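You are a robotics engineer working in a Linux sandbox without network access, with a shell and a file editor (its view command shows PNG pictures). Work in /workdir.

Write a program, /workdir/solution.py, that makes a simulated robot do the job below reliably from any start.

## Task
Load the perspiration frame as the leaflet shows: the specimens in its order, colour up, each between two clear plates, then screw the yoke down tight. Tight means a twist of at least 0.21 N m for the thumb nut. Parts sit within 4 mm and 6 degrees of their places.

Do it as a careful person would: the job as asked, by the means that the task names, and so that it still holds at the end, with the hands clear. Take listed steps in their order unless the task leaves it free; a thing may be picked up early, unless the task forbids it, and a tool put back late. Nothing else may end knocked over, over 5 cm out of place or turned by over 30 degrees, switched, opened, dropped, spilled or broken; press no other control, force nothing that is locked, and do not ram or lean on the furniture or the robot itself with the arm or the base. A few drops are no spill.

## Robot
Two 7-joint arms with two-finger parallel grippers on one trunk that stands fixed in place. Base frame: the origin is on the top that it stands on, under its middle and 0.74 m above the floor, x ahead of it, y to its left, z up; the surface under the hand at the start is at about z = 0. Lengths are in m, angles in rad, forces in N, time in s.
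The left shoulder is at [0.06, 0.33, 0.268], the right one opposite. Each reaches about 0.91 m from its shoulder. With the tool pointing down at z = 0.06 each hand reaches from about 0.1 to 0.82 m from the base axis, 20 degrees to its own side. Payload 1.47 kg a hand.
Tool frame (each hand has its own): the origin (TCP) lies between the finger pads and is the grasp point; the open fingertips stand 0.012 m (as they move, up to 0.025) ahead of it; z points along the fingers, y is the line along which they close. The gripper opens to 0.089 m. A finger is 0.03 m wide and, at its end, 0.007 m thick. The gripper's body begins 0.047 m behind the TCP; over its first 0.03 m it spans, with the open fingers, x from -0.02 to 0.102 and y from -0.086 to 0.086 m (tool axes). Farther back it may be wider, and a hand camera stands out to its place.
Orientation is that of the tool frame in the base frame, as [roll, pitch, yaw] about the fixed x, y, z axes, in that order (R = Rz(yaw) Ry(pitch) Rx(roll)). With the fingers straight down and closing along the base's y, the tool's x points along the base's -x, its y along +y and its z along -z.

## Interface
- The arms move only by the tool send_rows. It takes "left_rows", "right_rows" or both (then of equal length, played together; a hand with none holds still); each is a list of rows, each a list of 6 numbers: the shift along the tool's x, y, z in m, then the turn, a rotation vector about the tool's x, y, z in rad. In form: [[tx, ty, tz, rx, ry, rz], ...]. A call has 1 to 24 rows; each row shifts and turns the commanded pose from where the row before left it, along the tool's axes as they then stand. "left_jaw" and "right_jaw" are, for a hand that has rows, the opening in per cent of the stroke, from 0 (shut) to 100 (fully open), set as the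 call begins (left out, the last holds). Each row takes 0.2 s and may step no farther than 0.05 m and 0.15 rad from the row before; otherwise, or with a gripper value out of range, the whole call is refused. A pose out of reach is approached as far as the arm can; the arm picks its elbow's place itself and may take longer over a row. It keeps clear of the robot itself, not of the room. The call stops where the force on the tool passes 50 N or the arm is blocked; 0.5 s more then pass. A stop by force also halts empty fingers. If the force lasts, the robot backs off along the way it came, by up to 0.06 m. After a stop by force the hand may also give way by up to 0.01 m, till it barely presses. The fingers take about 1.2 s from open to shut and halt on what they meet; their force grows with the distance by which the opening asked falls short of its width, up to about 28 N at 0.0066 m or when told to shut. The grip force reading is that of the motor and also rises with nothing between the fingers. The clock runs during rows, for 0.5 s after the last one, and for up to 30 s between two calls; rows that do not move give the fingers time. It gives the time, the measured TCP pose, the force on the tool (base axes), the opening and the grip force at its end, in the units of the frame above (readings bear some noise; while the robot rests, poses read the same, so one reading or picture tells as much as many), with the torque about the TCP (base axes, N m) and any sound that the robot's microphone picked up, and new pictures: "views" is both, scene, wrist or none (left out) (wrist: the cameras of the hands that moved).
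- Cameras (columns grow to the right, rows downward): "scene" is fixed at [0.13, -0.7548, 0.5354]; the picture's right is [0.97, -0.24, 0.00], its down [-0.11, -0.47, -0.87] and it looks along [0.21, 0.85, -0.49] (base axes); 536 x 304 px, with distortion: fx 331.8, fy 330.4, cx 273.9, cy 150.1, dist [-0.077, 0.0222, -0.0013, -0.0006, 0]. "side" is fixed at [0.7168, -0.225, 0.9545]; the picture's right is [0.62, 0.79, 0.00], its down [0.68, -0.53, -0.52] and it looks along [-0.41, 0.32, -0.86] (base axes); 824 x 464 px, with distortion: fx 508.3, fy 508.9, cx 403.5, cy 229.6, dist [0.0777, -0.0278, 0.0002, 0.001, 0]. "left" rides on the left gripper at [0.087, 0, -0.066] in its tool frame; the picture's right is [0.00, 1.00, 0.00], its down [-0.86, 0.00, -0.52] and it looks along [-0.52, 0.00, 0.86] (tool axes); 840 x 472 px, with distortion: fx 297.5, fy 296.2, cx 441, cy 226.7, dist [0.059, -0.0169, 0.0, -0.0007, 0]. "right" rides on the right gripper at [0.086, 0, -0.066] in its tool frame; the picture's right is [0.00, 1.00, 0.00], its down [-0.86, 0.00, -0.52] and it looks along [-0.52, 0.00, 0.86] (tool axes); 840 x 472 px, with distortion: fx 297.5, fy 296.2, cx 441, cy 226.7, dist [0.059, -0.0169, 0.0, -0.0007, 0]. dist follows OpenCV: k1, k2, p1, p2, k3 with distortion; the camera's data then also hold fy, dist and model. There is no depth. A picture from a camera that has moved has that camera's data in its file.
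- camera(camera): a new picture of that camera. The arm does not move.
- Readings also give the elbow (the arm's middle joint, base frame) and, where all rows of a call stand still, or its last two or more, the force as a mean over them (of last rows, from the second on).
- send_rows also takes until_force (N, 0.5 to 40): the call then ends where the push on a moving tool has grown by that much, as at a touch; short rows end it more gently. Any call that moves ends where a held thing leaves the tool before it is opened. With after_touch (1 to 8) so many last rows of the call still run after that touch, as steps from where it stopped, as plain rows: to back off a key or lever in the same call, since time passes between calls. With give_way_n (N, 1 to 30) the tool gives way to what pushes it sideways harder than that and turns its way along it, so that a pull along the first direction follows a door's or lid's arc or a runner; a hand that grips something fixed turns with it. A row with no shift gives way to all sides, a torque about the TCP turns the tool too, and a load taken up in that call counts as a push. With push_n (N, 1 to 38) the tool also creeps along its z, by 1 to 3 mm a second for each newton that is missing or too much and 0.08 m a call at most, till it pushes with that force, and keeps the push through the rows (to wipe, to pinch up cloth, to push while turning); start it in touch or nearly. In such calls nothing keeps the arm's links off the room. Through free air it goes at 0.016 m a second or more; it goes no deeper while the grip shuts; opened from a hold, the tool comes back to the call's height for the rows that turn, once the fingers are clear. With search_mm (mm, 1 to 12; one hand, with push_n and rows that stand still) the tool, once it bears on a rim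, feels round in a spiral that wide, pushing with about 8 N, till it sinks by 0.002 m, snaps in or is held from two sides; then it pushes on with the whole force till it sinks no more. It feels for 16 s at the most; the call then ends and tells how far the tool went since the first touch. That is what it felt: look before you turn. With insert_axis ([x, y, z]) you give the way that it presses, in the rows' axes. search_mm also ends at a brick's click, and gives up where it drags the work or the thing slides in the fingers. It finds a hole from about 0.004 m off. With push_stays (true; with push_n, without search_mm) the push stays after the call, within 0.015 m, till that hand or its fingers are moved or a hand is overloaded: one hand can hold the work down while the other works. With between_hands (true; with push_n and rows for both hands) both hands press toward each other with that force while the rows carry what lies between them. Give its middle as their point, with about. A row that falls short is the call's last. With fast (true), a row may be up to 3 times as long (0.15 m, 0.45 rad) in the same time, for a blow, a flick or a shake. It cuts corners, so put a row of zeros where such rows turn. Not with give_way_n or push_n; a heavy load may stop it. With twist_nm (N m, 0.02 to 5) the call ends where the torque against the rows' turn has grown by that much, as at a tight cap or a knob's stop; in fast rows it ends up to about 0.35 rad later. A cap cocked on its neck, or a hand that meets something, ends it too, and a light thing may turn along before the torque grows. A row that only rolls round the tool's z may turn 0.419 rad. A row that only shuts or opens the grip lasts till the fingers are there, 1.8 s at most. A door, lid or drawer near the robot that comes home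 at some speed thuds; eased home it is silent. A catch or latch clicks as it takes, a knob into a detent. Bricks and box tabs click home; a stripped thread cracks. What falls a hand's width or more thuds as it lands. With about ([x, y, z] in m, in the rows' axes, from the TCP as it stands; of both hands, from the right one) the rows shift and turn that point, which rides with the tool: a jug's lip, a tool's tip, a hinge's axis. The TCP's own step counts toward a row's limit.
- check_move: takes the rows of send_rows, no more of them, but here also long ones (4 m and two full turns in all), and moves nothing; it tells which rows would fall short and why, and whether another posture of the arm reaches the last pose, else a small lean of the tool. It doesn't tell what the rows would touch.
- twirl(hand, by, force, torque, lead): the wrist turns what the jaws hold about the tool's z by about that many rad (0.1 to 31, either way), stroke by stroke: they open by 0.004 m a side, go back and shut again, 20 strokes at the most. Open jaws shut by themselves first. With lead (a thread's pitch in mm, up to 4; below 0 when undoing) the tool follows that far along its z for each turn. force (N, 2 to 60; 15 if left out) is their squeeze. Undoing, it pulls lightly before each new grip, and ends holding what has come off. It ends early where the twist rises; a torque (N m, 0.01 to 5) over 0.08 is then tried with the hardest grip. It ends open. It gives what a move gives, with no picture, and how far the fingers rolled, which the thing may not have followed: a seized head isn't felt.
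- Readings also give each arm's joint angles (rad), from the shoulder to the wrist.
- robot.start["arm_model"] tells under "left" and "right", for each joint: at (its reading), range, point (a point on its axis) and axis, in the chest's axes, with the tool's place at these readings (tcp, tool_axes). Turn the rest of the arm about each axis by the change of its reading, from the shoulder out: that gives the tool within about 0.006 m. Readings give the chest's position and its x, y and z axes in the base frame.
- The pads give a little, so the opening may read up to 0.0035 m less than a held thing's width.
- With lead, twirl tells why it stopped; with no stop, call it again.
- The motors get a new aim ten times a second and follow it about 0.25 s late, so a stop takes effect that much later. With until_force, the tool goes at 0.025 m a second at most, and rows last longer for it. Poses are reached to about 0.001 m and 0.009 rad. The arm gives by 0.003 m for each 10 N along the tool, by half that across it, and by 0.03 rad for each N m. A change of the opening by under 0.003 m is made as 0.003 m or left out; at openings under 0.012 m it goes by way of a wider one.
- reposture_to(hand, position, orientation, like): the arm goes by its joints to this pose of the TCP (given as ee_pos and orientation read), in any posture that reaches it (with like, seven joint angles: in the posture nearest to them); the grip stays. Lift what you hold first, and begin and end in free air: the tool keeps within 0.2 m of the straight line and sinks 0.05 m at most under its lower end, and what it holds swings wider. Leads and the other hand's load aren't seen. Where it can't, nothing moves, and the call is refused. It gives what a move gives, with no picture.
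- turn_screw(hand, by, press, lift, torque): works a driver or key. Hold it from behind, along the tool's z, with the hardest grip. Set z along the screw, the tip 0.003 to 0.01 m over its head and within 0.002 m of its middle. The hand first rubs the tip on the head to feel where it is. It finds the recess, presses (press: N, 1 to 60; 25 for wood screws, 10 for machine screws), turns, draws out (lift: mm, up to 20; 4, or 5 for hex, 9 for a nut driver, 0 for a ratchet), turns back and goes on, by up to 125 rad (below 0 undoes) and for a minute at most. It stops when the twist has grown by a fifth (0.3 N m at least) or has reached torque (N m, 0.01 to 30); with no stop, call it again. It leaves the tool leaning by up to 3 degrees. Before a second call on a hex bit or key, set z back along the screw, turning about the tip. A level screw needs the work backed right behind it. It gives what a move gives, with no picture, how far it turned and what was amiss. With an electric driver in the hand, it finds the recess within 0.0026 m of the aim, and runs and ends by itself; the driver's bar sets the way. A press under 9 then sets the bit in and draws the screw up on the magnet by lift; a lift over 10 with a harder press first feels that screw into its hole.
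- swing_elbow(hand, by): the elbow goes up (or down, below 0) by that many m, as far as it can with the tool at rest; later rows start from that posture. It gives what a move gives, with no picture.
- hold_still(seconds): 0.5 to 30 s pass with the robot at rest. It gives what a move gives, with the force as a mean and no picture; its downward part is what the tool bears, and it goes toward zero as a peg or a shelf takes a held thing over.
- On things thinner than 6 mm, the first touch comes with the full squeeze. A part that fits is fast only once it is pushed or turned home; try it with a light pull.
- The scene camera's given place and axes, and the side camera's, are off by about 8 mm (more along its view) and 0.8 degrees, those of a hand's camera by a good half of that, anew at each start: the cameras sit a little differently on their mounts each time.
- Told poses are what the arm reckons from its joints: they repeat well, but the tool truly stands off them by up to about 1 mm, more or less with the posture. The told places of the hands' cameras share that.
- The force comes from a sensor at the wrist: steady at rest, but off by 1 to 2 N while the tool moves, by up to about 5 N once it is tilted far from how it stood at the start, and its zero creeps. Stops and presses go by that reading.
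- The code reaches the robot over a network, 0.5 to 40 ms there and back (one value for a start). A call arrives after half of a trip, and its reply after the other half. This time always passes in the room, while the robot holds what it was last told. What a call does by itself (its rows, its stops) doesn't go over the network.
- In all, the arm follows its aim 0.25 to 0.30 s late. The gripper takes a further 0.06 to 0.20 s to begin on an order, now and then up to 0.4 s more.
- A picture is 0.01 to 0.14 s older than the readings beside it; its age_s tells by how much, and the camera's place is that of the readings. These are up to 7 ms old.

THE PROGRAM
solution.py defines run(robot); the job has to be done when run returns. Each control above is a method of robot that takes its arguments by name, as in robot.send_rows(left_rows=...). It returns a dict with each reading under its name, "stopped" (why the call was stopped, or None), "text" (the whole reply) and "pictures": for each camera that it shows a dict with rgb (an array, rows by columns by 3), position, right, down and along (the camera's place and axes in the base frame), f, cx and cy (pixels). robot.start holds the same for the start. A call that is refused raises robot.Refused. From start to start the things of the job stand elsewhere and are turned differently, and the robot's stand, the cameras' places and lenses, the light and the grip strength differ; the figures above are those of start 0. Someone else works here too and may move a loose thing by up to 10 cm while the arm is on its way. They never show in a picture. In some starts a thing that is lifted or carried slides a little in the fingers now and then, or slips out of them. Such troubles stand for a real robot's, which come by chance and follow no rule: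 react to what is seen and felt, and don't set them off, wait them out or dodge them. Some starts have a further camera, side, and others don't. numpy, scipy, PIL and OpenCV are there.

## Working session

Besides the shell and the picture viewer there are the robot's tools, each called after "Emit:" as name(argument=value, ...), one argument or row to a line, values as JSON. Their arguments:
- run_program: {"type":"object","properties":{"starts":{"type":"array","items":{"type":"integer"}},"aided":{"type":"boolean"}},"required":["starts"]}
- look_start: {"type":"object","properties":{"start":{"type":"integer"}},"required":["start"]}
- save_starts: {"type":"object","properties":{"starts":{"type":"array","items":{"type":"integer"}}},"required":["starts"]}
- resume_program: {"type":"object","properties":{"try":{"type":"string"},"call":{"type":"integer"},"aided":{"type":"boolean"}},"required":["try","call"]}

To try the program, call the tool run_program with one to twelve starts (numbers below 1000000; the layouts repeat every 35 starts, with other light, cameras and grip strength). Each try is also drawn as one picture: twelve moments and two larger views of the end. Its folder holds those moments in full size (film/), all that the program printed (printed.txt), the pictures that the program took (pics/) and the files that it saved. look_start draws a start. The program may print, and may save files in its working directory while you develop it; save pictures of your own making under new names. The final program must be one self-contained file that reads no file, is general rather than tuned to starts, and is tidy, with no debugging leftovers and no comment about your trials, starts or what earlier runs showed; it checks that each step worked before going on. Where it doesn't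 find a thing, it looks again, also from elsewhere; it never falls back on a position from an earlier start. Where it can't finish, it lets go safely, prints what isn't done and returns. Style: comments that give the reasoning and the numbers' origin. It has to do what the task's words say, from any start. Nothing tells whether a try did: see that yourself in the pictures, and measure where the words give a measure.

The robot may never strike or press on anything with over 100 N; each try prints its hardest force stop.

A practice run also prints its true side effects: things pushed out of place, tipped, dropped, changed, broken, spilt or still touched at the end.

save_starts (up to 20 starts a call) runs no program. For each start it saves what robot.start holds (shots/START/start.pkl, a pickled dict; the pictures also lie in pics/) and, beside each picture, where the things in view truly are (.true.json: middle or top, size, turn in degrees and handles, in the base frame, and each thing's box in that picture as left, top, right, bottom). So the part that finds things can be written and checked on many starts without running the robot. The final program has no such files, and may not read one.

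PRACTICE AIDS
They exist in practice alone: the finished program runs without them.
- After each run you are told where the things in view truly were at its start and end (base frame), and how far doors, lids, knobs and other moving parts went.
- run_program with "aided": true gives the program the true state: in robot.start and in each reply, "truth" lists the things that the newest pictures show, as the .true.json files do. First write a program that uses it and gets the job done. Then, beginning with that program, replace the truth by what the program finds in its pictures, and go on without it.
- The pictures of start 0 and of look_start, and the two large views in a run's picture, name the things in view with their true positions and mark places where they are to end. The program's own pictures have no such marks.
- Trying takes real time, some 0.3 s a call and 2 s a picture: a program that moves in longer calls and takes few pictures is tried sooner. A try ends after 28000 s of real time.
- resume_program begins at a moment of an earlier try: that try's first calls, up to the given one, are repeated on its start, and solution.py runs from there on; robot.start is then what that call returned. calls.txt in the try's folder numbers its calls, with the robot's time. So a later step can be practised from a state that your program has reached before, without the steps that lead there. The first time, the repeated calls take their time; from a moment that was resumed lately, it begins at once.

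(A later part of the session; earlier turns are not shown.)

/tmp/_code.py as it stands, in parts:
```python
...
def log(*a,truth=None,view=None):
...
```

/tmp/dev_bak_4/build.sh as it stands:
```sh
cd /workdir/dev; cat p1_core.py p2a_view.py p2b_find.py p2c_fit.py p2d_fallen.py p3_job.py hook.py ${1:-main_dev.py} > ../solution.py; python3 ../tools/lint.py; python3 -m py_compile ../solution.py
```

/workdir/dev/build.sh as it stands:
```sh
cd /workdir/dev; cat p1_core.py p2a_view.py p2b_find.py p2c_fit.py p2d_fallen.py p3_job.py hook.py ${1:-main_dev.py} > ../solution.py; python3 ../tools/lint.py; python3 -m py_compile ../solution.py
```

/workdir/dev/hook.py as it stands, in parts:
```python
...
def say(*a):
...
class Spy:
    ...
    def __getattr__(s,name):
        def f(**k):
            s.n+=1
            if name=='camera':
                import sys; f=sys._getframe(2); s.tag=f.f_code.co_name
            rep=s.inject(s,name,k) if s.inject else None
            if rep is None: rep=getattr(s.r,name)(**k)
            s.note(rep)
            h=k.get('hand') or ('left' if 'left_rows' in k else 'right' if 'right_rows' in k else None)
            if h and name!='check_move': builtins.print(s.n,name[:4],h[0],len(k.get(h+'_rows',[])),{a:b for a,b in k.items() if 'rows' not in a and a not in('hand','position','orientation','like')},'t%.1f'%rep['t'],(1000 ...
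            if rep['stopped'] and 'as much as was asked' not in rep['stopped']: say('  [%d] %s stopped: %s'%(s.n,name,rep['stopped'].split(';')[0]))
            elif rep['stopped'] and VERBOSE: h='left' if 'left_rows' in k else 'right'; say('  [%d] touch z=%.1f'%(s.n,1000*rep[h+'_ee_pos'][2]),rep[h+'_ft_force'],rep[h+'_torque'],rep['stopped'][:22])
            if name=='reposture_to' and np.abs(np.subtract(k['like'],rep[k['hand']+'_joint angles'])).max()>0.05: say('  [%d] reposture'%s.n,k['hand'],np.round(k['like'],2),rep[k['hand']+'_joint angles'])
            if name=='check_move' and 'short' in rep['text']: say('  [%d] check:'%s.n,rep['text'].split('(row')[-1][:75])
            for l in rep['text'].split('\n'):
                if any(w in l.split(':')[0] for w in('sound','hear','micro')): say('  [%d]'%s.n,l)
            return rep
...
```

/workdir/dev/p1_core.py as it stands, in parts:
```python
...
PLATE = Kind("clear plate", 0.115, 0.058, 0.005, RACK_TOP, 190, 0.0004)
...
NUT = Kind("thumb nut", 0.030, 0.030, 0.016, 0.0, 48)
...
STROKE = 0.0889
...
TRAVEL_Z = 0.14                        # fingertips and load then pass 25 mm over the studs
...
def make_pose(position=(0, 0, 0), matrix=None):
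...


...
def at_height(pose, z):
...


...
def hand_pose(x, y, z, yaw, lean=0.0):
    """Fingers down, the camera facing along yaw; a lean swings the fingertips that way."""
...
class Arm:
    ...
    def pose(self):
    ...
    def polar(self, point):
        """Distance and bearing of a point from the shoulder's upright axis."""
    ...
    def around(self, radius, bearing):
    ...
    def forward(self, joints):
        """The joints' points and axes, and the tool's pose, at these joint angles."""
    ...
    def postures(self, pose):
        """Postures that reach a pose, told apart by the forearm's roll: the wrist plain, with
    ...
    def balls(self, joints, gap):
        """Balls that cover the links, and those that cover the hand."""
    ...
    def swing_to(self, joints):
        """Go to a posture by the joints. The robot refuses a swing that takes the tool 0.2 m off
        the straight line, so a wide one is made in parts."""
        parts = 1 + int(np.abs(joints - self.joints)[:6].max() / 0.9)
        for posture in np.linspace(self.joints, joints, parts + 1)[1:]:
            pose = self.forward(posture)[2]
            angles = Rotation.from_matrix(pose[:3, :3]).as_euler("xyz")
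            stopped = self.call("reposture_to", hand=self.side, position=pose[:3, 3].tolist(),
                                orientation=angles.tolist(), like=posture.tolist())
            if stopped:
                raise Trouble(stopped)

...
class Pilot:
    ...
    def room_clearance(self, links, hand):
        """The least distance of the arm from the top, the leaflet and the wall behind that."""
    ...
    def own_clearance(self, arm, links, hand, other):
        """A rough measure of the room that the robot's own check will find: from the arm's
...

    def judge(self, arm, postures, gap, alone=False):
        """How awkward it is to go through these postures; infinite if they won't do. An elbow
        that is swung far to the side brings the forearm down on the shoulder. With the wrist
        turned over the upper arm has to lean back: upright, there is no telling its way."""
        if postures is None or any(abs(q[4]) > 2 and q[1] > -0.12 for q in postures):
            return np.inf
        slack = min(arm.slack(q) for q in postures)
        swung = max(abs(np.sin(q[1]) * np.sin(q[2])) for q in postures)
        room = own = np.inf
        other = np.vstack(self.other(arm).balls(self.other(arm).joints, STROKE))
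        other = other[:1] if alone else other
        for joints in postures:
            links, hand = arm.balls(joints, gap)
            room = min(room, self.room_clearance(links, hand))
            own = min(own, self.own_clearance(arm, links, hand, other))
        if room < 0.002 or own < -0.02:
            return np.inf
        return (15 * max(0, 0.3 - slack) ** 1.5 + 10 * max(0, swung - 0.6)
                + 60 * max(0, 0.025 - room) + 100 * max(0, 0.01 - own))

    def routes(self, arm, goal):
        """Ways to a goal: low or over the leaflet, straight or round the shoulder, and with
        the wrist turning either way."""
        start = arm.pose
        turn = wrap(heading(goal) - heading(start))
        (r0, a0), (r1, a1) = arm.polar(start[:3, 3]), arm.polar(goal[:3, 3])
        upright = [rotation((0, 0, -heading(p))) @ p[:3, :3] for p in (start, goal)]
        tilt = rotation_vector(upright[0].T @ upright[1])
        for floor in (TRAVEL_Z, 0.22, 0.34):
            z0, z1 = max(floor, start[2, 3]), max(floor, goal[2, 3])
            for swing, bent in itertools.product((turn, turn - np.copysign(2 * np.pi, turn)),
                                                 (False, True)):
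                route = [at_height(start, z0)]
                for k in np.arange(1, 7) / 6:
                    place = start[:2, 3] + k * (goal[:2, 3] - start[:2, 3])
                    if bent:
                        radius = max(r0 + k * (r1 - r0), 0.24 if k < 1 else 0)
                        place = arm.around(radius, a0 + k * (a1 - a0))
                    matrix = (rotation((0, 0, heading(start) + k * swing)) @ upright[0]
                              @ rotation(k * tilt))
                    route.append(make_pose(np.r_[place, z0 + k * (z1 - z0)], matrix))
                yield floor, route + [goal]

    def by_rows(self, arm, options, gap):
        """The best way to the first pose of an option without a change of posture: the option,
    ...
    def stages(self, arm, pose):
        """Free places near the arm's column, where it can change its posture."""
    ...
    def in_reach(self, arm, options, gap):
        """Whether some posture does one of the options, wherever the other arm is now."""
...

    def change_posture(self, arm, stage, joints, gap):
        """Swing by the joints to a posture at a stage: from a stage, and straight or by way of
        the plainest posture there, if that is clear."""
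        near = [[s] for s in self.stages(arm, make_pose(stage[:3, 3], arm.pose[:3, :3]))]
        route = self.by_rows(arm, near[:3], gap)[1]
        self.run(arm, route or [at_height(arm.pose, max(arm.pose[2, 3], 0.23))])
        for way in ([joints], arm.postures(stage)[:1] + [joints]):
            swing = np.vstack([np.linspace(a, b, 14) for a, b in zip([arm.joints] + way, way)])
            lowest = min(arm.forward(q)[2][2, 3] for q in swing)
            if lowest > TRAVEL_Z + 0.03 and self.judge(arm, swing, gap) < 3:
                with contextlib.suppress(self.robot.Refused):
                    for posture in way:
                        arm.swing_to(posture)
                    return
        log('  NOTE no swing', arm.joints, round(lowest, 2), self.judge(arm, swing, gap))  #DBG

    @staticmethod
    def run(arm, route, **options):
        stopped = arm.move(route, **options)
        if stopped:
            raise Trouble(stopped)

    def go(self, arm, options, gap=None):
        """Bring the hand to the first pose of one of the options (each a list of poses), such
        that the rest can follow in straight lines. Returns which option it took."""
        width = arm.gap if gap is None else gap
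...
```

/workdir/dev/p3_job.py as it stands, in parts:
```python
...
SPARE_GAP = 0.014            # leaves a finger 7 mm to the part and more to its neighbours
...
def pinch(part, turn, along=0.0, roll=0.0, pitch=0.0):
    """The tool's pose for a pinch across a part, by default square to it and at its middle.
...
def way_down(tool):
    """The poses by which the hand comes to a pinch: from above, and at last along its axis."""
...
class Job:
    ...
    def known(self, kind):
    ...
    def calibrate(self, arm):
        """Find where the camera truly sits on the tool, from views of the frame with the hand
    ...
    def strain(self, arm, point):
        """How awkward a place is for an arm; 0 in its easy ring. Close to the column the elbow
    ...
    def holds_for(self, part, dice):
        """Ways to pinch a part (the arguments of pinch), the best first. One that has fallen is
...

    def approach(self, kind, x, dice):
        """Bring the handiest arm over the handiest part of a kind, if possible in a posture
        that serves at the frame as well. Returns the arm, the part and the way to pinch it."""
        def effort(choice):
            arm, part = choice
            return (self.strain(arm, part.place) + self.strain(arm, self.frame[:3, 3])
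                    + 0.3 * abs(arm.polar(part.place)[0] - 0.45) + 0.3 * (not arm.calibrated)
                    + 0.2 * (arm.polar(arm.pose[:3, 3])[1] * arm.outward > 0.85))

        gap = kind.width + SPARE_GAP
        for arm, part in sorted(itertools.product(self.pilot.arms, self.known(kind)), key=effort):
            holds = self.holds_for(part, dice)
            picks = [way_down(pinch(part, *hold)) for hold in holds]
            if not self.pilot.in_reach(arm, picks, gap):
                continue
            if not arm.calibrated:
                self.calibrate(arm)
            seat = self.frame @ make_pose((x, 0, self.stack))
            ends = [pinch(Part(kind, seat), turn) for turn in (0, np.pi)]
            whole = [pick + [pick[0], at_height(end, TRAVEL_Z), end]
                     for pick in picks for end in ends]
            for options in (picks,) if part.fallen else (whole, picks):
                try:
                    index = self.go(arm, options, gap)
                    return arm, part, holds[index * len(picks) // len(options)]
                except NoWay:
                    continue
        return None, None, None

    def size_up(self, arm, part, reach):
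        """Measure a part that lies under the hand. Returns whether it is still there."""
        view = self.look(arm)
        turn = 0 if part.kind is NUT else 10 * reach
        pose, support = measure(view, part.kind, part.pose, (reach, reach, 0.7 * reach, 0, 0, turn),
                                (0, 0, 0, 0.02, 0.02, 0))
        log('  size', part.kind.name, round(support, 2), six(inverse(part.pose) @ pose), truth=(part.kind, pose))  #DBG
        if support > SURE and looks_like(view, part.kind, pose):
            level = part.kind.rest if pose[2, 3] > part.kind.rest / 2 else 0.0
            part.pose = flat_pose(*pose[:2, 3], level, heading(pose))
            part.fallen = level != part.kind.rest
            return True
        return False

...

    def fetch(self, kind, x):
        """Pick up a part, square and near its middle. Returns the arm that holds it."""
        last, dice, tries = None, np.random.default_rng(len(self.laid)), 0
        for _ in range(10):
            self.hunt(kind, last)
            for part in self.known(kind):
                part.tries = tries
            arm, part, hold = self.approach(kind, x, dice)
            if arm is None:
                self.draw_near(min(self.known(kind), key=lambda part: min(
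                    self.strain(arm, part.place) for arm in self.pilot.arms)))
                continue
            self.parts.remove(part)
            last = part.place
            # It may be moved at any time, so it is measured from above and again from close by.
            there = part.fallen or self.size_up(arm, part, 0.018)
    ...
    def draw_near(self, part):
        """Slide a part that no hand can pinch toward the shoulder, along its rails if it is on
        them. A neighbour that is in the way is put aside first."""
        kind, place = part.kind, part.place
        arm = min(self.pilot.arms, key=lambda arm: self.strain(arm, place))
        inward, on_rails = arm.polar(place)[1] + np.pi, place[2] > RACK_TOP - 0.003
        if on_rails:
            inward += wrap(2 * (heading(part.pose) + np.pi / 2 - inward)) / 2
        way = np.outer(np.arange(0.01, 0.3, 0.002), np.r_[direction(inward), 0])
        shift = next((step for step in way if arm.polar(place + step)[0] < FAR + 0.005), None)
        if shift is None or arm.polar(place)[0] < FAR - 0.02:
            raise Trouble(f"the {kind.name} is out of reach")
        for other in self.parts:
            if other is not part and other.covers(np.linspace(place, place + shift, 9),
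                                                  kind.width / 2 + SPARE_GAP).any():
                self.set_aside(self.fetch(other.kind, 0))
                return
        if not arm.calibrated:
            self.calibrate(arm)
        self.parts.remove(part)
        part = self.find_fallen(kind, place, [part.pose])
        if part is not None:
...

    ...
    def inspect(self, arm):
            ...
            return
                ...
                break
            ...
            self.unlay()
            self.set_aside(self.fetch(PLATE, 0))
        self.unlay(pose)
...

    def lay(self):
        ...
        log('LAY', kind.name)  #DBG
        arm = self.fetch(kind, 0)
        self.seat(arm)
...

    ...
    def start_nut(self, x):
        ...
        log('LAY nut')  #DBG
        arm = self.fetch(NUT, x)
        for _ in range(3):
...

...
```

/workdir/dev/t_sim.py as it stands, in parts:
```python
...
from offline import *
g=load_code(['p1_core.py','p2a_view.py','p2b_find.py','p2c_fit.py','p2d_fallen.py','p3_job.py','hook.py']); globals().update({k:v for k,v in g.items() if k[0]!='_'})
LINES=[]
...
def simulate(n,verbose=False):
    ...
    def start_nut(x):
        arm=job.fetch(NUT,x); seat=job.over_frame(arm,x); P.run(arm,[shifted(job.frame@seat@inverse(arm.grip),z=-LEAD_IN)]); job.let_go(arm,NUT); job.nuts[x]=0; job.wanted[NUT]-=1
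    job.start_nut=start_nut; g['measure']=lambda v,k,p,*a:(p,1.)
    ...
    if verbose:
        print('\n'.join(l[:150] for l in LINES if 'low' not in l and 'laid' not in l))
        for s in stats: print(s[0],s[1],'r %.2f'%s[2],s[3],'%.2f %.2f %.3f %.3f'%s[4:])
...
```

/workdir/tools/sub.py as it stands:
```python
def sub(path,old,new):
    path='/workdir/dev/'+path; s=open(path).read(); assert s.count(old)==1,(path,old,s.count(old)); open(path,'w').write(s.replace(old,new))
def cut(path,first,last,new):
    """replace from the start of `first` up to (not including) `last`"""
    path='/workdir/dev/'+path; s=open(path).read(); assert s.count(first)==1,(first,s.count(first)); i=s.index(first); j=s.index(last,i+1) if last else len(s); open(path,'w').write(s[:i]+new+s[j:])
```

```bash
cd /workdir; OMP_NUM_THREADS=1 timeout 550 python3 dev/t_sim.py 15 -v 2>&1 | cut -c1-130 | head -90
```

```text
15 DONE repost 23 flipped 9 arms rrllrlrllllrr slack 0.16 swung 0.97 own -0.017 room 0.060 68s [' no swing [-0.03 -0.49  1.07  2.2
[10] LAY clear plate
[26] LAY red specimen
[36] LAY clear plate
[41]   reposture left [ 0.48 -0.86  0.54  2.63  0.42  1.32  1.62] 2.0 0.0
[50]   reposture left [-0.32 -0.4   1.02  2.23 -2.77 -1.16  0.14] 1.9 0.0
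[59]   reposture left [ 1.63 -0.74 -0.2   2.64 -0.14  1.23  1.17] inf 1.9
[60]   NOTE no swing [-0.03 -0.49  1.07  2.24 -2.68 -1.19  0.43] 0.23 inf
[60]   reposture left [ 0.69 -0.87  0.56  2.62  0.43  1.33 -2.54] inf 1.9
[61]   NOTE no swing [-0.03 -0.49  1.07  2.24 -2.68 -1.19  0.43] 0.23 inf
[61]   reposture left [ 1.63 -0.74 -0.2   2.64 -0.14  1.23 -1.98] inf 1.9
[62]   NOTE no swing [-0.03 -0.49  1.07  2.24 -2.68 -1.19  0.43] 0.23 inf
[62]   reposture left [ 0.86 -0.8   0.44  2.63  0.32  1.28  0.71] 2.4 0.0
[63]   NOTE no swing [-0.03 -0.49  1.07  2.24 -2.68 -1.19  0.43] 0.23 inf
[63]   reposture left [ 1.39 -0.72 -0.    2.65 -0.    1.22  1.03] 2.4 0.0
[64]   NOTE no swing [-0.03 -0.49  1.07  2.24 -2.68 -1.19  0.43] 0.23 inf
[64]   reposture left [ 0.86 -0.8   0.44  2.63  0.32  1.28 -2.43] 2.4 0.0
[65]   NOTE no swing [-0.03 -0.49  1.07  2.24 -2.68 -1.19  0.43] 0.23 inf
[65]   reposture left [ 1.39 -0.72 -0.    2.65 -0.    1.22 -2.11] 2.4 0.0
[66]   NOTE no swing [-0.03 -0.49  1.07  2.24 -2.68 -1.19  0.43] 0.23 inf
[66]   reposture left [-0.84  0.98  2.45  2.61 -0.57  1.42  1.6 ] 2.4 0.5
[67]   NOTE no swing [-0.03 -0.49  1.07  2.24 -2.68 -1.19  0.43] 0.06 inf
[74]   reposture left [-0.59 -0.65  1.09  2.26 -2.54 -1.27 -0.16] inf 0.0
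[75]   NOTE the left hand falls short
[79]   NOTE set aside [ 367.  -108.3   -1. ] 0.02187959702055642
[82]   reposture left [ 0.19 -0.89  0.6   2.62  0.46  1.34  1.72] 1.4 0.0
[83]   NOTE no swing [-1.98 -0.92  2.56  0.74 -2.75 -1.52 -2.22] 0.21 inf
[83]   reposture left [ 1.08 -0.73 -0.1   2.65 -0.07  1.22  2.76] 1.4 0.0
[84]   NOTE no swing [-1.98 -0.92  2.56  0.74 -2.75 -1.52 -2.22] 0.21 inf
[84]   reposture left [ 2.87  0.88 -2.57  2.62  0.44  1.33  1.74] 1.4 0.0
[94]   holds [(np.float64(2.3), [0.0, 0.0, -0.0, 0.0]), (np.float64(2.3), [3.142, 0.0, -0.0, 0.0]), (np.float64(2.16), [0.0, 0.014
[109] LAY clear plate
[117]   reposture left [ 2.56 -0.65 -1.09  2.26  2.54 -1.28 -1.74] 1.7 0.0
[126] LAY green specimen
[138] LAY clear plate
[146]   reposture left [ 2.34 -0.43 -1.04  2.23  2.74 -1.17 -2.  ] inf 0.0
[154] LAY blue specimen
[154]   reposture left [ 1.78 -0.78 -0.38  2.64 -0.28  1.26  1.23] inf 1.5
[165]   reposture left [ 2.36 -0.45 -1.05  2.24  2.72 -1.18 -1.98] 1.5 0.0
[174] LAY clear plate
[184] LAY pressure plate
[184]   reposture left [-1.33 -0.36  0.99  2.22 -2.81 -1.14 -0.3 ] 2.8 0.0
[185]   NOTE no swing [ 2.31 -1.14 -1.04  2.34  2.24 -1.62 -2.37] 0.23 3.788847102663856
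[185]   reposture left [-1.33 -0.36  0.99  2.22 -2.81 -1.14  2.84] 4.3 0.3
[186]   NOTE no swing [ 2.31 -1.14 -1.04  2.34  2.24 -1.62 -2.37] 0.23 3.788847102663856
[186]   reposture left [ 1.49 -0.66 -1.09  2.27  2.54 -1.28  0.91] 4.3 1.5
[187]   NOTE no swing [ 2.31 -1.14 -1.04  2.34  2.24 -1.62 -2.37] 0.23 3.788847102663856
[187]   reposture left [ 1.49 -0.66 -1.09  2.27  2.54 -1.28 -2.23] 4.3 1.5
[188]   NOTE no swing [ 2.31 -1.14 -1.04  2.34  2.24 -1.62 -2.37] 0.23 3.788847102663856
[188]   reposture left [ 2.24  0.92 -2.51  2.62  0.5   1.37 -0.38] 4.3 1.7
[189]   NOTE no swing [ 2.31 -1.14 -1.04  2.34  2.24 -1.62 -2.37] 0.06 3.788847102663856
[199] LAY yoke
[234]   on stud 1.0 h 7.4 [0. 0. 0.]
[239]   on stud 1.0 h 7.4 [0. 0. 0.]
[244]   on stud 1.0 h -0.0 [0. 0. 0.]
[249]   on stud 1.0 h -0.0 [0. 0. 0.]
grip r r 0.69 [ 1.36  0.99  0.04  1.1  -0.03  1.05  1.47] 1.07 0.03 -0.017 0.138
grip r r 0.49 [ 1.34  0.39 -0.01  2.15  0.01  0.6   1.68] 1.01 0.01 0.079 0.140
grip r r 0.29 [ 1.2  -0.16 -0.2   2.9  -0.08  0.41  1.44] 0.26 0.03 0.074 0.140
grip r r 0.49 [ 1.35  0.37 -0.03  2.15  0.02  0.62  1.68] 1.01 0.01 0.078 0.147
grip l r 0.43 [-0.22  0.24 -0.28  2.4   0.13  0.51 -0.4 ] 0.76 0.07 0.215 0.138
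grip l r 0.22 [-0.95 -0.17  1.81  2.63 -2.79 -0.5   0.19] 0.26 0.16 0.066 0.147
grip l r 0.56 [-1.61 -1.17  2.73  0.82 -2.74 -1.21 -2.29] 0.32 0.37 -0.008 0.140
grip l r 0.53 [-2.01 -1.04  2.76  1.1  -2.76 -1.06 -2.77] 0.29 0.32 0.115 0.107
grip r r 0.38 [ 1.32  0.18 -0.66  2.58  0.26  0.44  0.8 ] 0.58 0.11 0.166 0.108
grip r r 0.49 [ 1.68  0.38 -0.36  2.14  0.22  0.65  1.54] 1.01 0.13 0.049 0.154
grip l r 0.41 [ 1.54 -0.67 -1.88  2.39 -0.98  0.8  -2.55] 0.51 0.59 0.219 0.138
grip l r 0.22 [ 2.72 -0.46 -1.46  2.7   2.34 -0.66 -1.56] 0.34 0.44 0.080 0.154
grip r r 0.36 [ 1.64  0.06 -0.57  2.65  0.07  0.44  1.37] 0.51 0.03 0.119 0.140
grip r r 0.49 [ 1.75  0.37 -0.44  2.14  0.25  0.68  1.51] 1.02 0.15 0.045 0.162
grip l r 0.24 [ 1.17 -0.28 -1.93  2.59  2.59 -0.52 -0.35] 0.47 0.26 0.104 0.138
grip l r 0.22 [ 2.62 -0.22 -1.48  2.63  2.73 -0.57 -2.01] 0.33 0.21 0.087 0.162
grip l r 0.50 [ 1.85  0.46 -0.54  2.12  0.39  0.65  0.68] 1.04 0.23 0.020 0.140
grip l r 0.22 [ 2.56 -0.26 -1.39  2.64  2.68 -0.6  -1.95] 0.38 0.25 0.087 0.169
grip l r 0.17 [ 1.13 -1.33 -1.45  3.    1.72 -1.35 -2.22] 0.16 0.97 0.042 0.138
grip l r 0.22 [ 2.67 -0.61 -1.36  2.71  2.24 -0.8  -1.44] 0.38 0.56 0.076 0.169
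grip l r 0.41 [ 2.16 -1.28 -1.71  1.99  1.78 -1.33 -1.97] 0.32 0.95 0.271 0.080
grip l r 0.22 [ 2.69 -0.75 -1.34  2.73  2.15 -0.92 -1.33] 0.37 0.66 0.072 0.175
grip r r 0.55 [ 1.02  0.58 -0.25  1.88  0.21  0.7   1.94] 1.11 0.13 0.147 0.060
grip r r 0.49 [ 1.34  0.26 -0.02  2.13  0.01  0.76  1.69] 1.03 0.00 0.083 0.201
grip r r 0.32 [ 0.9  -0.03 -0.57  2.77 -0.05  0.4   0.95] 0.39 0.02 0.110 0.135
grip r r 0.50 [ 1.44  0.25  0.01  2.07 -0.    0.82  1.81] 1.09 0.00 0.047 0.221
grip r r 0.69 [ 0.82  1.06  0.25  1.01 -0.25  1.1  -1.38] 1.00 0.22 0.167 0.067
grip r r 0.49 [ 0.74  0.24  0.47  2.12 -0.15  0.81 -1.47] 1.04 0.11 0.105 0.220
nut r r 0.50 [ 1.16  0.27  0.3   2.06 -0.11  0.83  1.39] 1.10 0.08 0.039 0.220
nut r r 0.49 [ 0.74  0.24  0.47  2.12 -0.15  0.81 -1.47] 1.04 0.11 0.105 0.220
nut r r 0.50 [ 1.16  0.28  0.3   2.07 -0.11  0.81  1.39] 1.09 0.08 0.039 0.213
nut r r 0.49 [ 0.74  0.25  0.47  2.13 -0.16  0.8  -1.47] 1.03 0.11 0.105 0.213
```

```bash
cd /workdir; PYTHONPATH=tools python3 - <<'E'
from sub import *
f='p1_core.py'
cut(f,'    def judge(self, arm','    def routes(','''    def crowding(self, arm, postures, gap, alone=False):
        """What it costs that these postures come close to something; infinite if they meet it."""
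        room = own = np.inf
        other = np.vstack(self.other(arm).balls(self.other(arm).joints, STROKE))
        other = other[:1] if alone else other
        for joints in postures:
            links, hand = arm.balls(joints, gap)
            room = min(room, self.room_clearance(links, hand))
            own = min(own, self.own_clearance(arm, links, hand, other))
        if room < 0.002 or own < -0.02:
            return np.inf
        return 60 * max(0, 0.025 - room) + 100 * max(0, 0.01 - own)

    def judge(self, arm, postures, gap, alone=False):
        """How awkward it is to go through these postures by rows; infinite if they won't do.
        An elbow that is swung far to the side brings the forearm down on the shoulder. There is
        no telling the robot's way if the wrist turns over, or if it is turned over while the
        upper arm comes upright."""
        if postures is None:
            return np.inf
        joints = np.array(postures).T
        swung, over = np.abs(np.sin(joints[1]) * np.sin(joints[2])).max(), np.abs(joints[4]) > 1.9
        if swung > 0.8 or over.any() and (not over.all() or joints[1].max() > -0.12):
            return np.inf
        slack = min(arm.slack(q) for q in postures)
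        return (15 * max(0, 0.3 - slack) ** 1.5 + 10 * max(0, swung - 0.6)
                + self.crowding(arm, postures, gap, alone))

''')
cut(f,'    def change_posture(','    @staticmethod\n    def run(','''    def swings(self, arm, stage, joints):
        """Strings of postures that lead to one at a stage: straight, or by turning the whole arm
        to where there is more room, and by way of the plainest posture there."""
        yield [joints]
        now, then = (arm.polar(pose[:3, 3])[1] for pose in (arm.pose, stage))
        for bearing in sorted((now, then, 0, 0.6, -0.6), key=lambda b: abs(b - now) + abs(b - then)):
            first, last = (q + arm.outward * (at - bearing) * np.eye(7)[0]
                           for q, at in ((arm.joints, now), (joints, then)))
            plain = arm.postures(hand_pose(*arm.around(0.27, bearing), 0.23, bearing))[0]
            plain[6] = (first[6] + last[6]) / 2
            yield [first, plain, last, joints]

    def change_posture(self, arm, stage, joints, gap):
        """Swing by the joints to a posture at a stage, from a stage, if that is clear."""
        near = [[s] for s in self.stages(arm, make_pose(stage[:3, 3], arm.pose[:3, :3]))]
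        near += [[s] for s in self.stages(arm, arm.pose)]
        route = self.by_rows(arm, near, gap)[1]
        self.run(arm, route or [at_height(arm.pose, max(arm.pose[2, 3], 0.23))])
        for way in self.swings(arm, stage, joints):
            swing = np.vstack([np.linspace(a, b, 12) for a, b in zip([arm.joints] + way, way)])
            if (min(arm.forward(q)[2][2, 3] for q in swing) > TRAVEL_Z + 0.03
                    and min(map(arm.slack, way)) > 0 and self.crowding(arm, swing, gap) < 1.3):
                with contextlib.suppress(self.robot.Refused):
                    for posture in way:
                        arm.swing_to(posture)
                    return
                log('  NOTE refused', arm.joints)  #DBG
                return
        log('  NOTE no swing', arm.joints)  #DBG

''')
sub(f,'''        parts = 1 + int(np.abs(joints - self.joints)[:6].max() / 0.9)
''','''        change = np.abs(joints - self.joints)
        parts = int(change.max() > 0.03) + int(change[:6].max() / 0.9)
''')
sub('t_sim.py',"if 'low' not in l and","if ' low ' not in l and")
E
sh dev/build.sh; (OMP_NUM_THREADS=1 timeout 550 python3 dev/t_sim.py 15 21 26 24 2>&1 | tail -30 > /tmp/a.txt &  OMP_NUM_THREADS=1 timeout 550 python3 dev/t_sim.py 28 29 32 22 2>&1 | tail -30 > /tmp/b.txt; wait); cat /tmp/a.txt /tmp/b.txt
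```

```text
15 DONE repost 13 flipped 10 arms rrlllrllllrrr slack 0.17 swung 0.71 own -0.017 room 0.060 68s []
21 DONE repost 6 flipped 11 arms lrlrlrlrllrrr slack 0.27 swung 0.74 own 0.033 room 0.049 56s []
26 DONE repost 13 flipped 10 arms lrlrlrlrllrrr slack 0.07 swung 0.51 own -0.014 room 0.063 94s []
24 DONE repost 8 flipped 15 arms lrlrlrlrrllrr slack 0.14 swung 0.77 own -0.001 room 0.048 81s []
28 DONE repost 4 flipped 10 arms rrlrlrlrllrrr slack 0.18 swung 0.70 own 0.010 room 0.049 53s []
29 DONE repost 14 flipped 10 arms lrlrlrlrllrrr slack 0.04 swung 0.75 own 0.002 room 0.059 87s []
32 DONE repost 13 flipped 12 arms lrlrlrlrrlrrr slack 0.22 swung 0.65 own 0.017 room 0.044 78s []
22 DONE repost 0 flipped 0 arms lrrrlllrrrrrl slack 0.16 swung 0.58 own 0.018 room 0.027 82s [' far clear plate 0.73', ' far clear plate 0.77']
```

```bash
cd /workdir; (OMP_NUM_THREADS=1 timeout 550 python3 dev/t_sim.py 26 -v > /tmp/a.txt &  OMP_NUM_THREADS=1 timeout 550 python3 dev/t_sim.py 29 -v > /tmp/b.txt; wait); grep -v -E 'on stud|^nut' /tmp/a.txt | cut -c1-110 | head -60; grep -E '^grip|^nut' /tmp/b.txt | awk '$(NF-3)<0.2 || $(NF-1)<0.01' 
```

```text
26 DONE repost 13 flipped 10 arms lrlrlrlrllrrr slack 0.07 swung 0.51 own -0.014 room 0.063 94s []
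[11] LAY clear plate
[13]   reposture left [-1.52 -0.67  1.09  2.27 -2.53 -1.29  0.58] 1.2 0.0
[18]   reposture left [-1.02 -0.53  1.08  2.24 -2.65 -1.21 -2.26] 1.4 0.0
[22]   reposture left [ 0.94 -0.63 -1.09  2.26  2.57 -1.26  0.07] inf 2.5
[39]   lowered [-0.  0.  0.  0. -0.  0.]
[41] LAY red specimen
[57]   lowered [-0.  0. -0. -0. -0.  0.]
[59] LAY clear plate
[61]   reposture left [ 1.06 -0.56 -1.08  2.25  2.62 -1.22  0.17] 2.8 1.6
[63]   reposture left [-1.64 -0.34  0.97  2.22 -2.83 -1.14  2.24] 1.6 0.9
[71]   reposture left [ 1.05 -0.56 -1.08  2.25  2.62 -1.22 -2.97] inf 1.8
[78]   reposture left [-1.64 -0.34  0.97  2.22 -2.83 -1.14 -0.9 ] inf 1.7
[85]   reposture left [-0.43 -0.72 -0.    2.65 -0.    1.22  2.64] inf 0.0
[96]   reposture left [-0.97 -0.44  1.05  2.23 -2.73 -1.17  2.39] inf 0.0
[103]   lowered [ 0.  0.  0. -0.  0. -0.]
[105] LAY yellow specimen
[105]   reposture left [-1.1  -0.72  0.    2.65 -0.    1.22 -2.34] inf 0.0
[119]   lowered [-0.  0. -0. -0. -0.  0.]
[121] LAY clear plate
[129]   reposture left [-1.21 -0.68  1.09  2.27 -2.52 -1.29  2.11] inf 0.0
[135]   lowered [-0.1  0.1  0.1  0.   0.  -0. ]
[137] LAY green specimen
[137]   reposture left [-1.1  -0.72  0.    2.65 -0.    1.22 -2.34] inf 0.0
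[151]   lowered [-0.  0. -0. -0. -0.  0.]
[153] LAY clear plate
[155]   reposture left [ 0.29 -0.6  -1.09  2.26  2.58 -1.25 -0.93] 1.6 0.0
[168]   lowered [-0.  -0.1  0.1 -0.   0.   0. ]
[170] LAY blue specimen
[180]   lowered [-0.5  0.8  0.1  0.   0.  -0. ]
[182] LAY clear plate
[193]   lowered [-0.  -0.1  0.1 -0.   0.   0. ]
[195] LAY pressure plate
[203]   lowered [-0. -0.  0. -0.  0.  0.]
[205] LAY yoke
[216]   lowered [-0.  0. -0. -0. -0.  0.]
grip l r 0.45 [ 2.19 -0.74 -2.63  1.68  2.68 -0.85  2.84] 0.22 0.33 0.319 0.138
grip l r 0.17 [ 1.9  -0.31 -1.26  2.83  2.49 -0.5   0.63] 0.33 0.29 0.002 0.140
grip r r 0.37 [ 1.46  0.08 -0.27  2.61  0.05  0.45  1.37] 0.55 0.02 0.087 0.140
grip r r 0.62 [ 1.48  0.72 -0.22  1.58  0.19  0.86  1.8 ] 1.25 0.14 0.030 0.147
grip l r 0.40 [-0.43  0.16 -0.    2.51  0.    0.47  2.64] 0.42 0.00 0.186 0.132
grip l r 0.17 [-0.98 -0.26  1.15  2.8  -2.63 -0.5   2.24] 0.36 0.24 0.034 0.147
grip r r 0.23 [ 1.29 -0.41 -0.32  3.09 -0.29  0.46  1.49] 0.07 0.13 0.015 0.140
grip r r 0.62 [ 1.45  0.71 -0.18  1.58  0.15  0.87  1.82] 1.23 0.12 0.030 0.154
grip l r 0.31 [-1.28 -0.09  0.07  2.83  0.02  0.4  -1.64] 0.33 0.01 0.094 0.138
grip l r 0.17 [-1.12 -0.51  1.18  2.86 -2.32 -0.67  1.84] 0.30 0.45 0.034 0.154
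grip r r 0.44 [ 1.45  0.27 -0.23  2.35  0.12  0.54  1.35] 0.81 0.06 0.094 0.140
grip r r 0.62 [ 1.49  0.7  -0.23  1.57  0.19  0.89  1.8 ] 1.25 0.15 0.030 0.161
grip l r 0.22 [ 0.63 -0.38 -1.61  2.7   2.37 -0.57 -0.72] 0.46 0.37 0.074 0.138
grip l r 0.17 [ 1.87 -0.56 -1.15  2.86  2.31 -0.72 -2.28] 0.30 0.48 0.034 0.162
grip r r 0.30 [ 1.45 -0.13 -0.33  2.86 -0.11  0.41  1.45] 0.30 0.04 0.079 0.140
grip r r 0.61 [ 1.49  0.68 -0.23  1.57  0.18  0.9   1.81] 1.25 0.14 0.030 0.169
grip l r 0.13 [-0.18 -0.34 -0.82  2.98  2.57 -0.47 -0.87] 0.18 0.24 -0.014 0.138
grip l r 0.17 [ 1.61 -0.36 -0.99  2.8   2.61 -0.61 -2.65] 0.36 0.29 0.034 0.169
grip l r 0.35 [ 2.11 -0.63 -2.09  2.22  2.31 -0.77 -2.46] 0.60 0.51 0.203 0.083
grip l r 0.17 [ 1.53 -0.35 -0.92  2.79  2.66 -0.62 -2.71] 0.34 0.27 0.034 0.175
grip r r 0.44 [ 1.32  0.32 -0.55  2.36  0.34  0.53  0.36] 0.80 0.17 0.137 0.063
grip r r 0.62 [ 1.67  0.68 -0.48  1.54  0.35  1.    1.71] 1.35 0.29 0.021 0.201
grip r r 0.39 [ 1.34  0.23 -0.85  2.53  0.38  0.49  0.87] 0.63 0.17 0.165 0.085
grip r r 0.64 [ 1.77  0.76 -0.53  1.38  0.4   1.11  2.29] 0.77 0.35 -0.006 0.221
grip r r 0.23 [ 1.15 -0.46 -0.71  3.07 -0.62  0.52  1.14] 0.09 0.29 0.023 0.140
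grip r r 0.22 [ 1.71 -0.42 -0.58  3.12 -0.55  0.45 -0.44] 0.04 0.23 0.009 0.131
grip r r 0.58 [ 1.63  0.5  -0.27  1.71  0.16  0.95  0.84] 1.42 0.13 0.003 0.221
nut r r 0.58 [ 1.78  0.53 -0.44  1.71  0.26  0.96  2.77] 0.28 0.21 0.002 0.220
nut r r 0.58 [ 1.77  0.54 -0.42  1.71  0.26  0.95  2.77] 0.28 0.21 0.002 0.213
```

```bash
cd /workdir; PYTHONPATH=tools python3 - <<'E'
from sub import *
f='p1_core.py'
sub(f,'''        if swung > 0.8 or over.any() and (not over.all() or joints[1].max() > -0.12):
            return np.inf
''','''        leaning_back = (joints[1] < -0.12) & (np.abs(joints[2]) < 1.75)
        if swung > 0.8 or over.any() and not (over & leaning_back).all():
            return np.inf
''')
f='p3_job.py'
cut(f,'    def approach(self, kind','    def size_up(','''    def approach(self, kind, dice):
        """Bring the handiest arm over the handiest part of a kind. Returns the arm, the part and
        the way to pinch it."""
        def effort(choice):
            arm, part = choice
            return (self.strain(arm, part.place) + self.strain(arm, self.frame[:3, 3])
                    + 0.3 * abs(arm.polar(part.place)[0] - 0.45) + 0.3 * (not arm.calibrated)
                    + 0.2 * (arm.polar(arm.pose[:3, 3])[1] * arm.outward > 0.85))

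        gap = kind.width + SPARE_GAP
        for arm, part in sorted(itertools.product(self.pilot.arms, self.known(kind)), key=effort):
            holds = self.holds_for(part, dice)
            picks = [way_down(pinch(part, *hold)) for hold in holds]
            if self.pilot.in_reach(arm, picks, gap):
                if not arm.calibrated:
                    self.calibrate(arm)
                with contextlib.suppress(NoWay):
                    return arm, part, holds[self.go(arm, picks, gap)]
        return None, None, None

''')
sub(f,'def fetch(self, kind, x):','def fetch(self, kind):')
sub(f,'self.approach(kind, x, dice)','self.approach(kind, dice)')
sub(f,'self.fetch(other.kind, 0)','self.fetch(other.kind)')
sub(f,'self.fetch(PLATE, 0)','self.fetch(PLATE)')
sub(f,'self.fetch(kind, 0)','self.fetch(kind)')
sub(f,'self.fetch(NUT, x)','self.fetch(NUT)')
sub('t_sim.py','job.fetch(NUT,x)','job.fetch(NUT)')
sub('hook.py','''            if rep is None: rep=getattr(s.r,name)(**k)
''','''            try:
                if rep is None: rep=getattr(s.r,name)(**k)
            except s.Refused as e: s.n-=1; say('  [%d] NOTE REFUSED'%s.n,name,e,np.round(k.get('like',[]),2)); raise
''')
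E
sh dev/build.sh; (OMP_NUM_THREADS=1 timeout 560 python3 dev/t_sim.py 15 21 26 24 2 3 19 2>&1 | tail -30 > /tmp/a.txt &  OMP_NUM_THREADS=1 timeout 560 python3 dev/t_sim.py 28 29 32 22 10 25 20 2>&1 | tail -30 > /tmp/b.txt; wait); cat /tmp/a.txt /tmp/b.txt
```

```text
15 DONE repost 15 flipped 8 arms rrlllrllllrrr slack 0.16 swung 0.47 own -0.017 room 0.058 47s []
21 DONE repost 14 flipped 7 arms lrlrlrlrllrrr slack 0.16 swung 0.50 own 0.018 room 0.030 54s []
26 DONE repost 15 flipped 9 arms lrlrlrlrllrrr slack 0.16 swung 0.53 own -0.014 room 0.063 80s []
24 DONE repost 41 flipped 9 arms lrlrrrrrrllrr slack 0.20 swung 0.64 own 0.006 room 0.048 110s [' no swing [ 1.4   0.84 -2.62  2.63  0.4   1.3   1.', ' no swing [ 1.4   0.84 -2.62  2.63  0.4   1.3   1.', ' no swing [ 1.4   0.84 -2.62  2.63  0.4   1.3   1.', ' no swing [ 1.4   0.84 -2.62  2.63  0.4   1.3   1.', ' no swing [ 1.4   0.84 -2.62  2.63  0.4   1.3   1.', ' no swing [ 1.4   0.84 -2.62  2.63  0.4   1.3   1.']
2 DONE repost 10 flipped 4 arms llllrrlllllll slack 0.17 swung 0.64 own 0.003 room 0.045 58s [' no swing [-1.28  0.91  2.52  2.62 -0.49  1.36  2.', ' no swing [-1.28  0.91  2.52  2.62 -0.49  1.36  2.', ' no swing [-1.28  0.91  2.52  2.62 -0.49  1.36  2.', ' no swing [-1.28  0.91  2.52  2.62 -0.49  1.36  2.', ' no swing [-1.28  0.91  2.52  2.62 -0.49  1.36  2.']
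3 DONE repost 18 flipped 14 arms rrrrrrrrrrrrr slack 0.16 swung 0.61 own 0.017 room 0.074 71s []
19 DONE repost 12 flipped 10 arms lllllllllllll slack 0.15 swung 0.62 own 0.019 room 0.062 59s [' no swing [ 2.55  0.87 -2.58  2.62  0.43  1.33 -2.', ' no swing [ 2.76  1.05 -2.4   2.6   0.63  1.47 -1.', ' no swing [ 2.76  1.05 -2.4   2.6   0.63  1.47 -1.', ' no swing [ 2.76  1.05 -2.4   2.6   0.63  1.47 -1.']
28 DONE repost 12 flipped 5 arms rrlrlrlrllrrr slack 0.15 swung 0.38 own 0.010 room 0.051 53s []
29 DONE repost 23 flipped 8 arms lrlrlrlrllrrr slack 0.14 swung 0.63 own -0.001 room 0.052 98s [' no swing [-0.94  1.01  2.42  2.6  -0.6   1.44  0.', ' no swing [-0.94  1.01  2.42  2.6  -0.6   1.44  0.', ' no swing [-0.94  1.01  2.42  2.6  -0.6   1.44  0.', ' no swing [-0.94  1.01  2.42  2.6  -0.6   1.44  0.', ' no swing [-0.94  1.01  2.42  2.6  -0.6   1.44  0.']
32 DONE repost 48 flipped 11 arms lrllrrrrrllrr slack 0.24 swung 0.50 own -0.009 room 0.020 146s [' no swing [ 2.47  0.99 -2.44  2.61  0.58  1.43  0.', ' no swing [ 2.47  0.99 -2.44  2.61  0.58  1.43  0.', ' no swing [ 2.47  0.99 -2.44  2.61  0.58  1.43  0.', ' no swing [ 2.47  0.99 -2.44  2.61  0.58  1.43  0.', ' no swing [ 2.47  0.99 -2.44  2.61  0.58  1.43  0.', ' the left hand finds no way there']
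22 DONE repost 0 flipped 0 arms lrrrlllrrrrrl slack 0.16 swung 0.58 own 0.018 room 0.027 73s [' far clear plate 0.73', ' far clear plate 0.77']
10 DONE repost 0 flipped 0 arms lrrrllrrrrllr slack 0.15 swung 0.54 own 0.024 room 0.043 84s [' far yellow specimen 0.82', ' far blue specimen 0.75']
25 DONE repost 7 flipped 4 arms lllllllllllll slack 0.17 swung 0.58 own 0.016 room 0.046 32s []
20 DONE repost 7 flipped 2 arms lrrrrrrrrrrrr slack 0.18 swung 0.68 own 0.028 room 0.065 39s [' no swing [-2.14  0.81  2.68  2.63 -0.34  1.28 -1.', ' no swing [-2.14  0.81  2.68  2.63 -0.34  1.28 -1.', ' no swing [-2.14  0.81  2.68  2.63 -0.34  1.28 -1.', ' no swing [-2.14  0.81  2.68  2.63 -0.34  1.28 -1.', ' no swing [-2.14  0.81  2.68  2.63 -0.34  1.28 -1.']
```

```bash
cd /workdir; for s in 4 10 22; do echo == $s; grep -v -E 'IK|cand|calib|inspect|read|check:|aim|size|low |frame |lowered|holds' runs/026_start$s/log.txt | cut -c1-230 | awk '!s[substr($0,8)]++' | head -32; done
```

```text
== 4
[18] survey [0.65 0.17] []
[22]   reposture left [-0.04 -0.77  0.35  2.64  0.25  1.25 -1.7 ]
[28] LAY clear plate
[80]     z 14.0 [-0.66  0.67  1.7 ] [-0.09 -0.09  0.02] [0. 0. 0.]
[83]   laid | true [ 0.7 -0.6] foot 0.2 yaw -0.3 tilt 0
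[83] LAY red specimen
[109]   RECOVER green specimen 2.62 [ -59.9 -217.4   14.4] [ 0. -1.] | true [-0.1  0.2] foot -0.4 yaw 0.3 tilt 0
[112]   NOTE slide green specimen True [-14.84  -8.81   0.  ] [ 779.6 -105.1   38.5 -167.8  -27.7  -42.8] [ 0.51  0.68 -0.25  1.56  0.35  0.43 -0.27] | true [-0.1  0.2] foot -0.4 yaw 0.3 tilt 0
[115]     slid False [ 758.1 -117.    39.7] [0.6 0.9 1.9]
[130]   NOTE set aside [ 693.2 -291.8    1.3] 0.0241
[142]   RECOVER green specimen 2.68 [-218.6 -123.     2.4] [-0. -1.] | true [-0.   0.6] foot -0.3 yaw 0.7 tilt 0
[151]   RECOVER red specimen 2.7 [ -55.6 -286.7   14.2] [ 1. -0.] | true [-0.3  0.7] foot -0.2 yaw 0.1 tilt 0
[151]   reposture right [ 0.27 -0.72  0.03  2.65  0.02  1.22 -0.04]
[156]   NOTE slide red specimen True [-81.33 -30.47   0.  ] [ 840.5  -86.7   37.9 -161.1  -26.6  -58.8] [ 0.27  0.83  0.04  1.4  -0.    0.21 -0.04] | true [-0.3  0.7] foot -0.2 yaw 0.1 tilt 0
[159]     slid False [ 753.3 -117.7   41.1] [0.8 1.4 4.3]
[189]     z 18.2 [-0.46  1.55  4.5 ] [ 0.02 -0.12  0.02] [0. 0. 0.]
[192]   laid | true [0.6 0.7] foot 0.0 yaw -0.4 tilt 0
[193] LAY clear plate
[215]     z 72.8 [-0.36 -0.22  4.8 ] [ 0.03 -0.29 -0.01] [0. 0. 0.]
[229]     z 30.8 [ 0.13 -1.16 -0.2 ] [-0.03 -0.02 -0.06] [-0.8  0.   0. ]
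[235]     z 20.6 [0.36 0.22 2.7 ] [ 0.03  0.03 -0.05] [-0.8 -0.4 -0.3]
[238]   laid | true [0.2 0.2] foot 0.6 yaw -0.4 tilt 0
[239] LAY blue specimen
[243]   NOTE look again blue specimen
[274]     z 26.8 [-0.34  0.29  2.8 ] [ 0.05 -0.02  0.  ] [0. 0. 0.]
[277]   laid | true [0.9 0.6] foot -0.4 yaw -0.4 tilt 0
[301]     z 72.8 [-0.66  0.67  5.4 ] [ 0.   -0.34  0.04] [0. 0. 0.]
[302]     z 75.2 [-0.35 -1.05  5.5 ] [-0.08 -0.36 -0.07] [-0.8  0.   0. ]
[320]     z 28.0 [-0.75  0.28  2.4 ] [ 0.04 -0.17  0.03] [-1.6  0.   0. ]
[323]   laid | true [0.1 0.6] foot 0.4 yaw 0.6 tilt 0
== 10
[18] survey [0.58 0.21] []
[24] LAY clear plate
[43]   NOTE look again clear plate
[56]   RECOVER clear plate 2.42 [267.6 -17.3  11.5] [-0.  0.] | true [0.4 0. ] foot 0.5 yaw -0.2 tilt 0
[95]     z 15.2 [ 1.82 -1.58  3.8 ] [ 0.07  0.05 -0.01] [0. 0. 0.]
[98]   laid | true [-0.7  0.5] foot -0.1 yaw 0.3 tilt 0
[98] LAY red specimen
[127]   NOTE set aside [501.3 -27.2   1.5] 0.0242
[139]   RECOVER green specimen 2.64 [ -27.4 -129.2    0.5] [-0.  0.] | true [-0.4 -0.6] foot -0.2 yaw 0.5 tilt 0
[142]   reposture right [ 0.19 -0.73  0.1   2.65  0.07  1.22  2.59]
[151]   RECOVER red specimen 2.76 [-289.8 -124.6   12. ] [ 0. -1.] | true [-0.5  0.2] foot 0.2 yaw -0.1 tilt 0
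[151]   reposture right [ 0.31 -0.72  0.04  2.65  0.03  1.22  0.33]
[156]   NOTE slide red specimen True [-47.68  -4.83   0.  ] [794.4 -64.5  37.9 174.4  -0.   44.5] [ 0.37  0.78  0.03  1.33 -0.37  0.59  0.66] | true [-0.5  0.2] foot 0.2 yaw -0.1 tilt 0
[159]     slid False [739.  -69.8  38.2] [0.4 0.5 1.6]
[189]     z 18.2 [0.55 0.47 2.6 ] [ 0.01 -0.05 -0.02] [0. 0. 0.]
[192]   laid | true [-0.3  0.2] foot 0.2 yaw 0.2 tilt 0
[193] LAY clear plate
[228]     z 25.4 [-1.4  -0.07 -0.5 ] [0.01 0.06 0.01] [0. 0. 0.]
[233]     z 19.4 [1.5  0.89 4.9 ] [-0.03 -0.1   0.01] [-0.5 -0.   0.1]
[236]   laid | true [-0.4 -0.2] foot 0.8 yaw 0.1 tilt 0
[237] LAY blue specimen
[241]   NOTE look again blue specimen
[273]     z 25.6 [-0.35 -0.45  1.9 ] [ 0.07 -0.03  0.  ] [0. 0. 0.]
[276]   laid | true [-1.2 -0.1] foot -0.1 yaw 0.2 tilt 0
[319]     z 26.8 [ 1.02 -0.88  3.8 ] [0.03 0.05 0.  ] [0. 0. 0.]
[322]   laid | true [-0.6  1.5] foot 0.1 yaw 0.3 tilt 0
== 22
[18] survey [ 0.37 -0.22] []
[23] LAY clear plate
[57]     z 72.8 [-2.06  0.82  5.2 ] [-0.01 -0.33  0.03] [0. 0. 0.]
[77]     z 14.0 [-1.    0.06  2.9 ] [ 0.14 -0.09  0.01] [-0.8  0.   0. ]
[80]   laid | true [0.5 0.3] foot 0.2 yaw -0.3 tilt 0
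[80] LAY red specimen
[109]     z 18.2 [ 0.91 -1.56  4.6 ] [-0.03 -0.04 -0.02] [0. 0. 0.]
[112]   laid | true [0.4 0.2] foot -0.4 yaw 0.5 tilt 0
[113] LAY clear plate
[152]     z 20.6 [-0.21 -0.19  2.8 ] [-0.05 -0.14  0.01] [0. 0. 0.]
[155]   laid | true [0.9 0.1] foot 1.0 yaw 0.5 tilt 0
[156] LAY blue specimen
[182]     z 28.0 [ 0.68 -0.34  2.1 ] [-0.   -0.01 -0.01] [0. 0. 0.]
[185]   laid | true [0.3 0.1] foot 0.0 yaw -0.3 tilt 0
[239]     z 28.0 [0.55 0.97 2.  ] [ 0.04  0.08 -0.01] [0. 0. 0.]
[242]   laid | true [0.1 0.4] foot 0.3 yaw 0.1 tilt 0
[272]     z 34.2 [0.22 0.29 2.  ] [-0.09 -0.05 -0.01] [0. 0. 0.]
[275]   laid | true [1.  0.3] foot 0.1 yaw -0.4 tilt 0
[285]   RECOVER clear plate 2.51 [354.4 162.3  10.6] [-0. -2.] | true [-0.3  0.7] foot 1.8 yaw -0.3 tilt 0
[285]   reposture left [ 0.4  -0.73 -0.16  2.64 -0.11  1.22  0.31]
[290]   NOTE slide clear plate True [-32.45  -6.43   0.  ] [820.1 180.3  36.3 174.4  -0.   44.5] [ 0.35  0.75 -0.17  1.43 -0.01  0.48  0.26] | true [-0.3  0.7] foot 1.8 yaw -0.3 tilt 0
[293]     slid False [779.8 173.8  37. ] [ 0.  -0.3  0. ]
[331]     z 35.4 [ 0.45 -0.93  2.6 ] [ 0.01  0.04 -0.03] [0. 0. 0.]
[334]   laid | true [0.3 0.2] foot -0.3 yaw -0.1 tilt 0
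[335] LAY green specimen
[360]     z 41.2 [-0.1   0.01  2.5 ] [ 0.01 -0.04  0.  ] [0. 0. 0.]
[363]   laid | true [ 0.4 -0.3] foot 0.0 yaw 0.7 tilt 0
[370]   reposture right [ 0.06 -0.73  0.13  2.64  0.09  1.22  2.64]
[381]   RECOVER clear plate 2.36 [ 359.8 -146.7   10.4] [-2. -1.] | true [1.2 1.2] foot 1.8 yaw 0.7 tilt 0
[381]   reposture right [ 0.1  -0.73  0.14  2.64  0.1   1.22  0.3 ]
[386]   NOTE slide clear plate True [-70.11   9.46   0.  ] [ 837.1 -133.3   35.9  166.4  -10.9   60.7] [ 0.24  0.81  0.06  1.36 -0.79  0.43  1.04] | true [1.2 1.2] foot 1.8 yaw 0.7 tilt 0
[389]     slid False [ 758.  -122.4   35.9] [ 1.3 -0.4  1.5]
```

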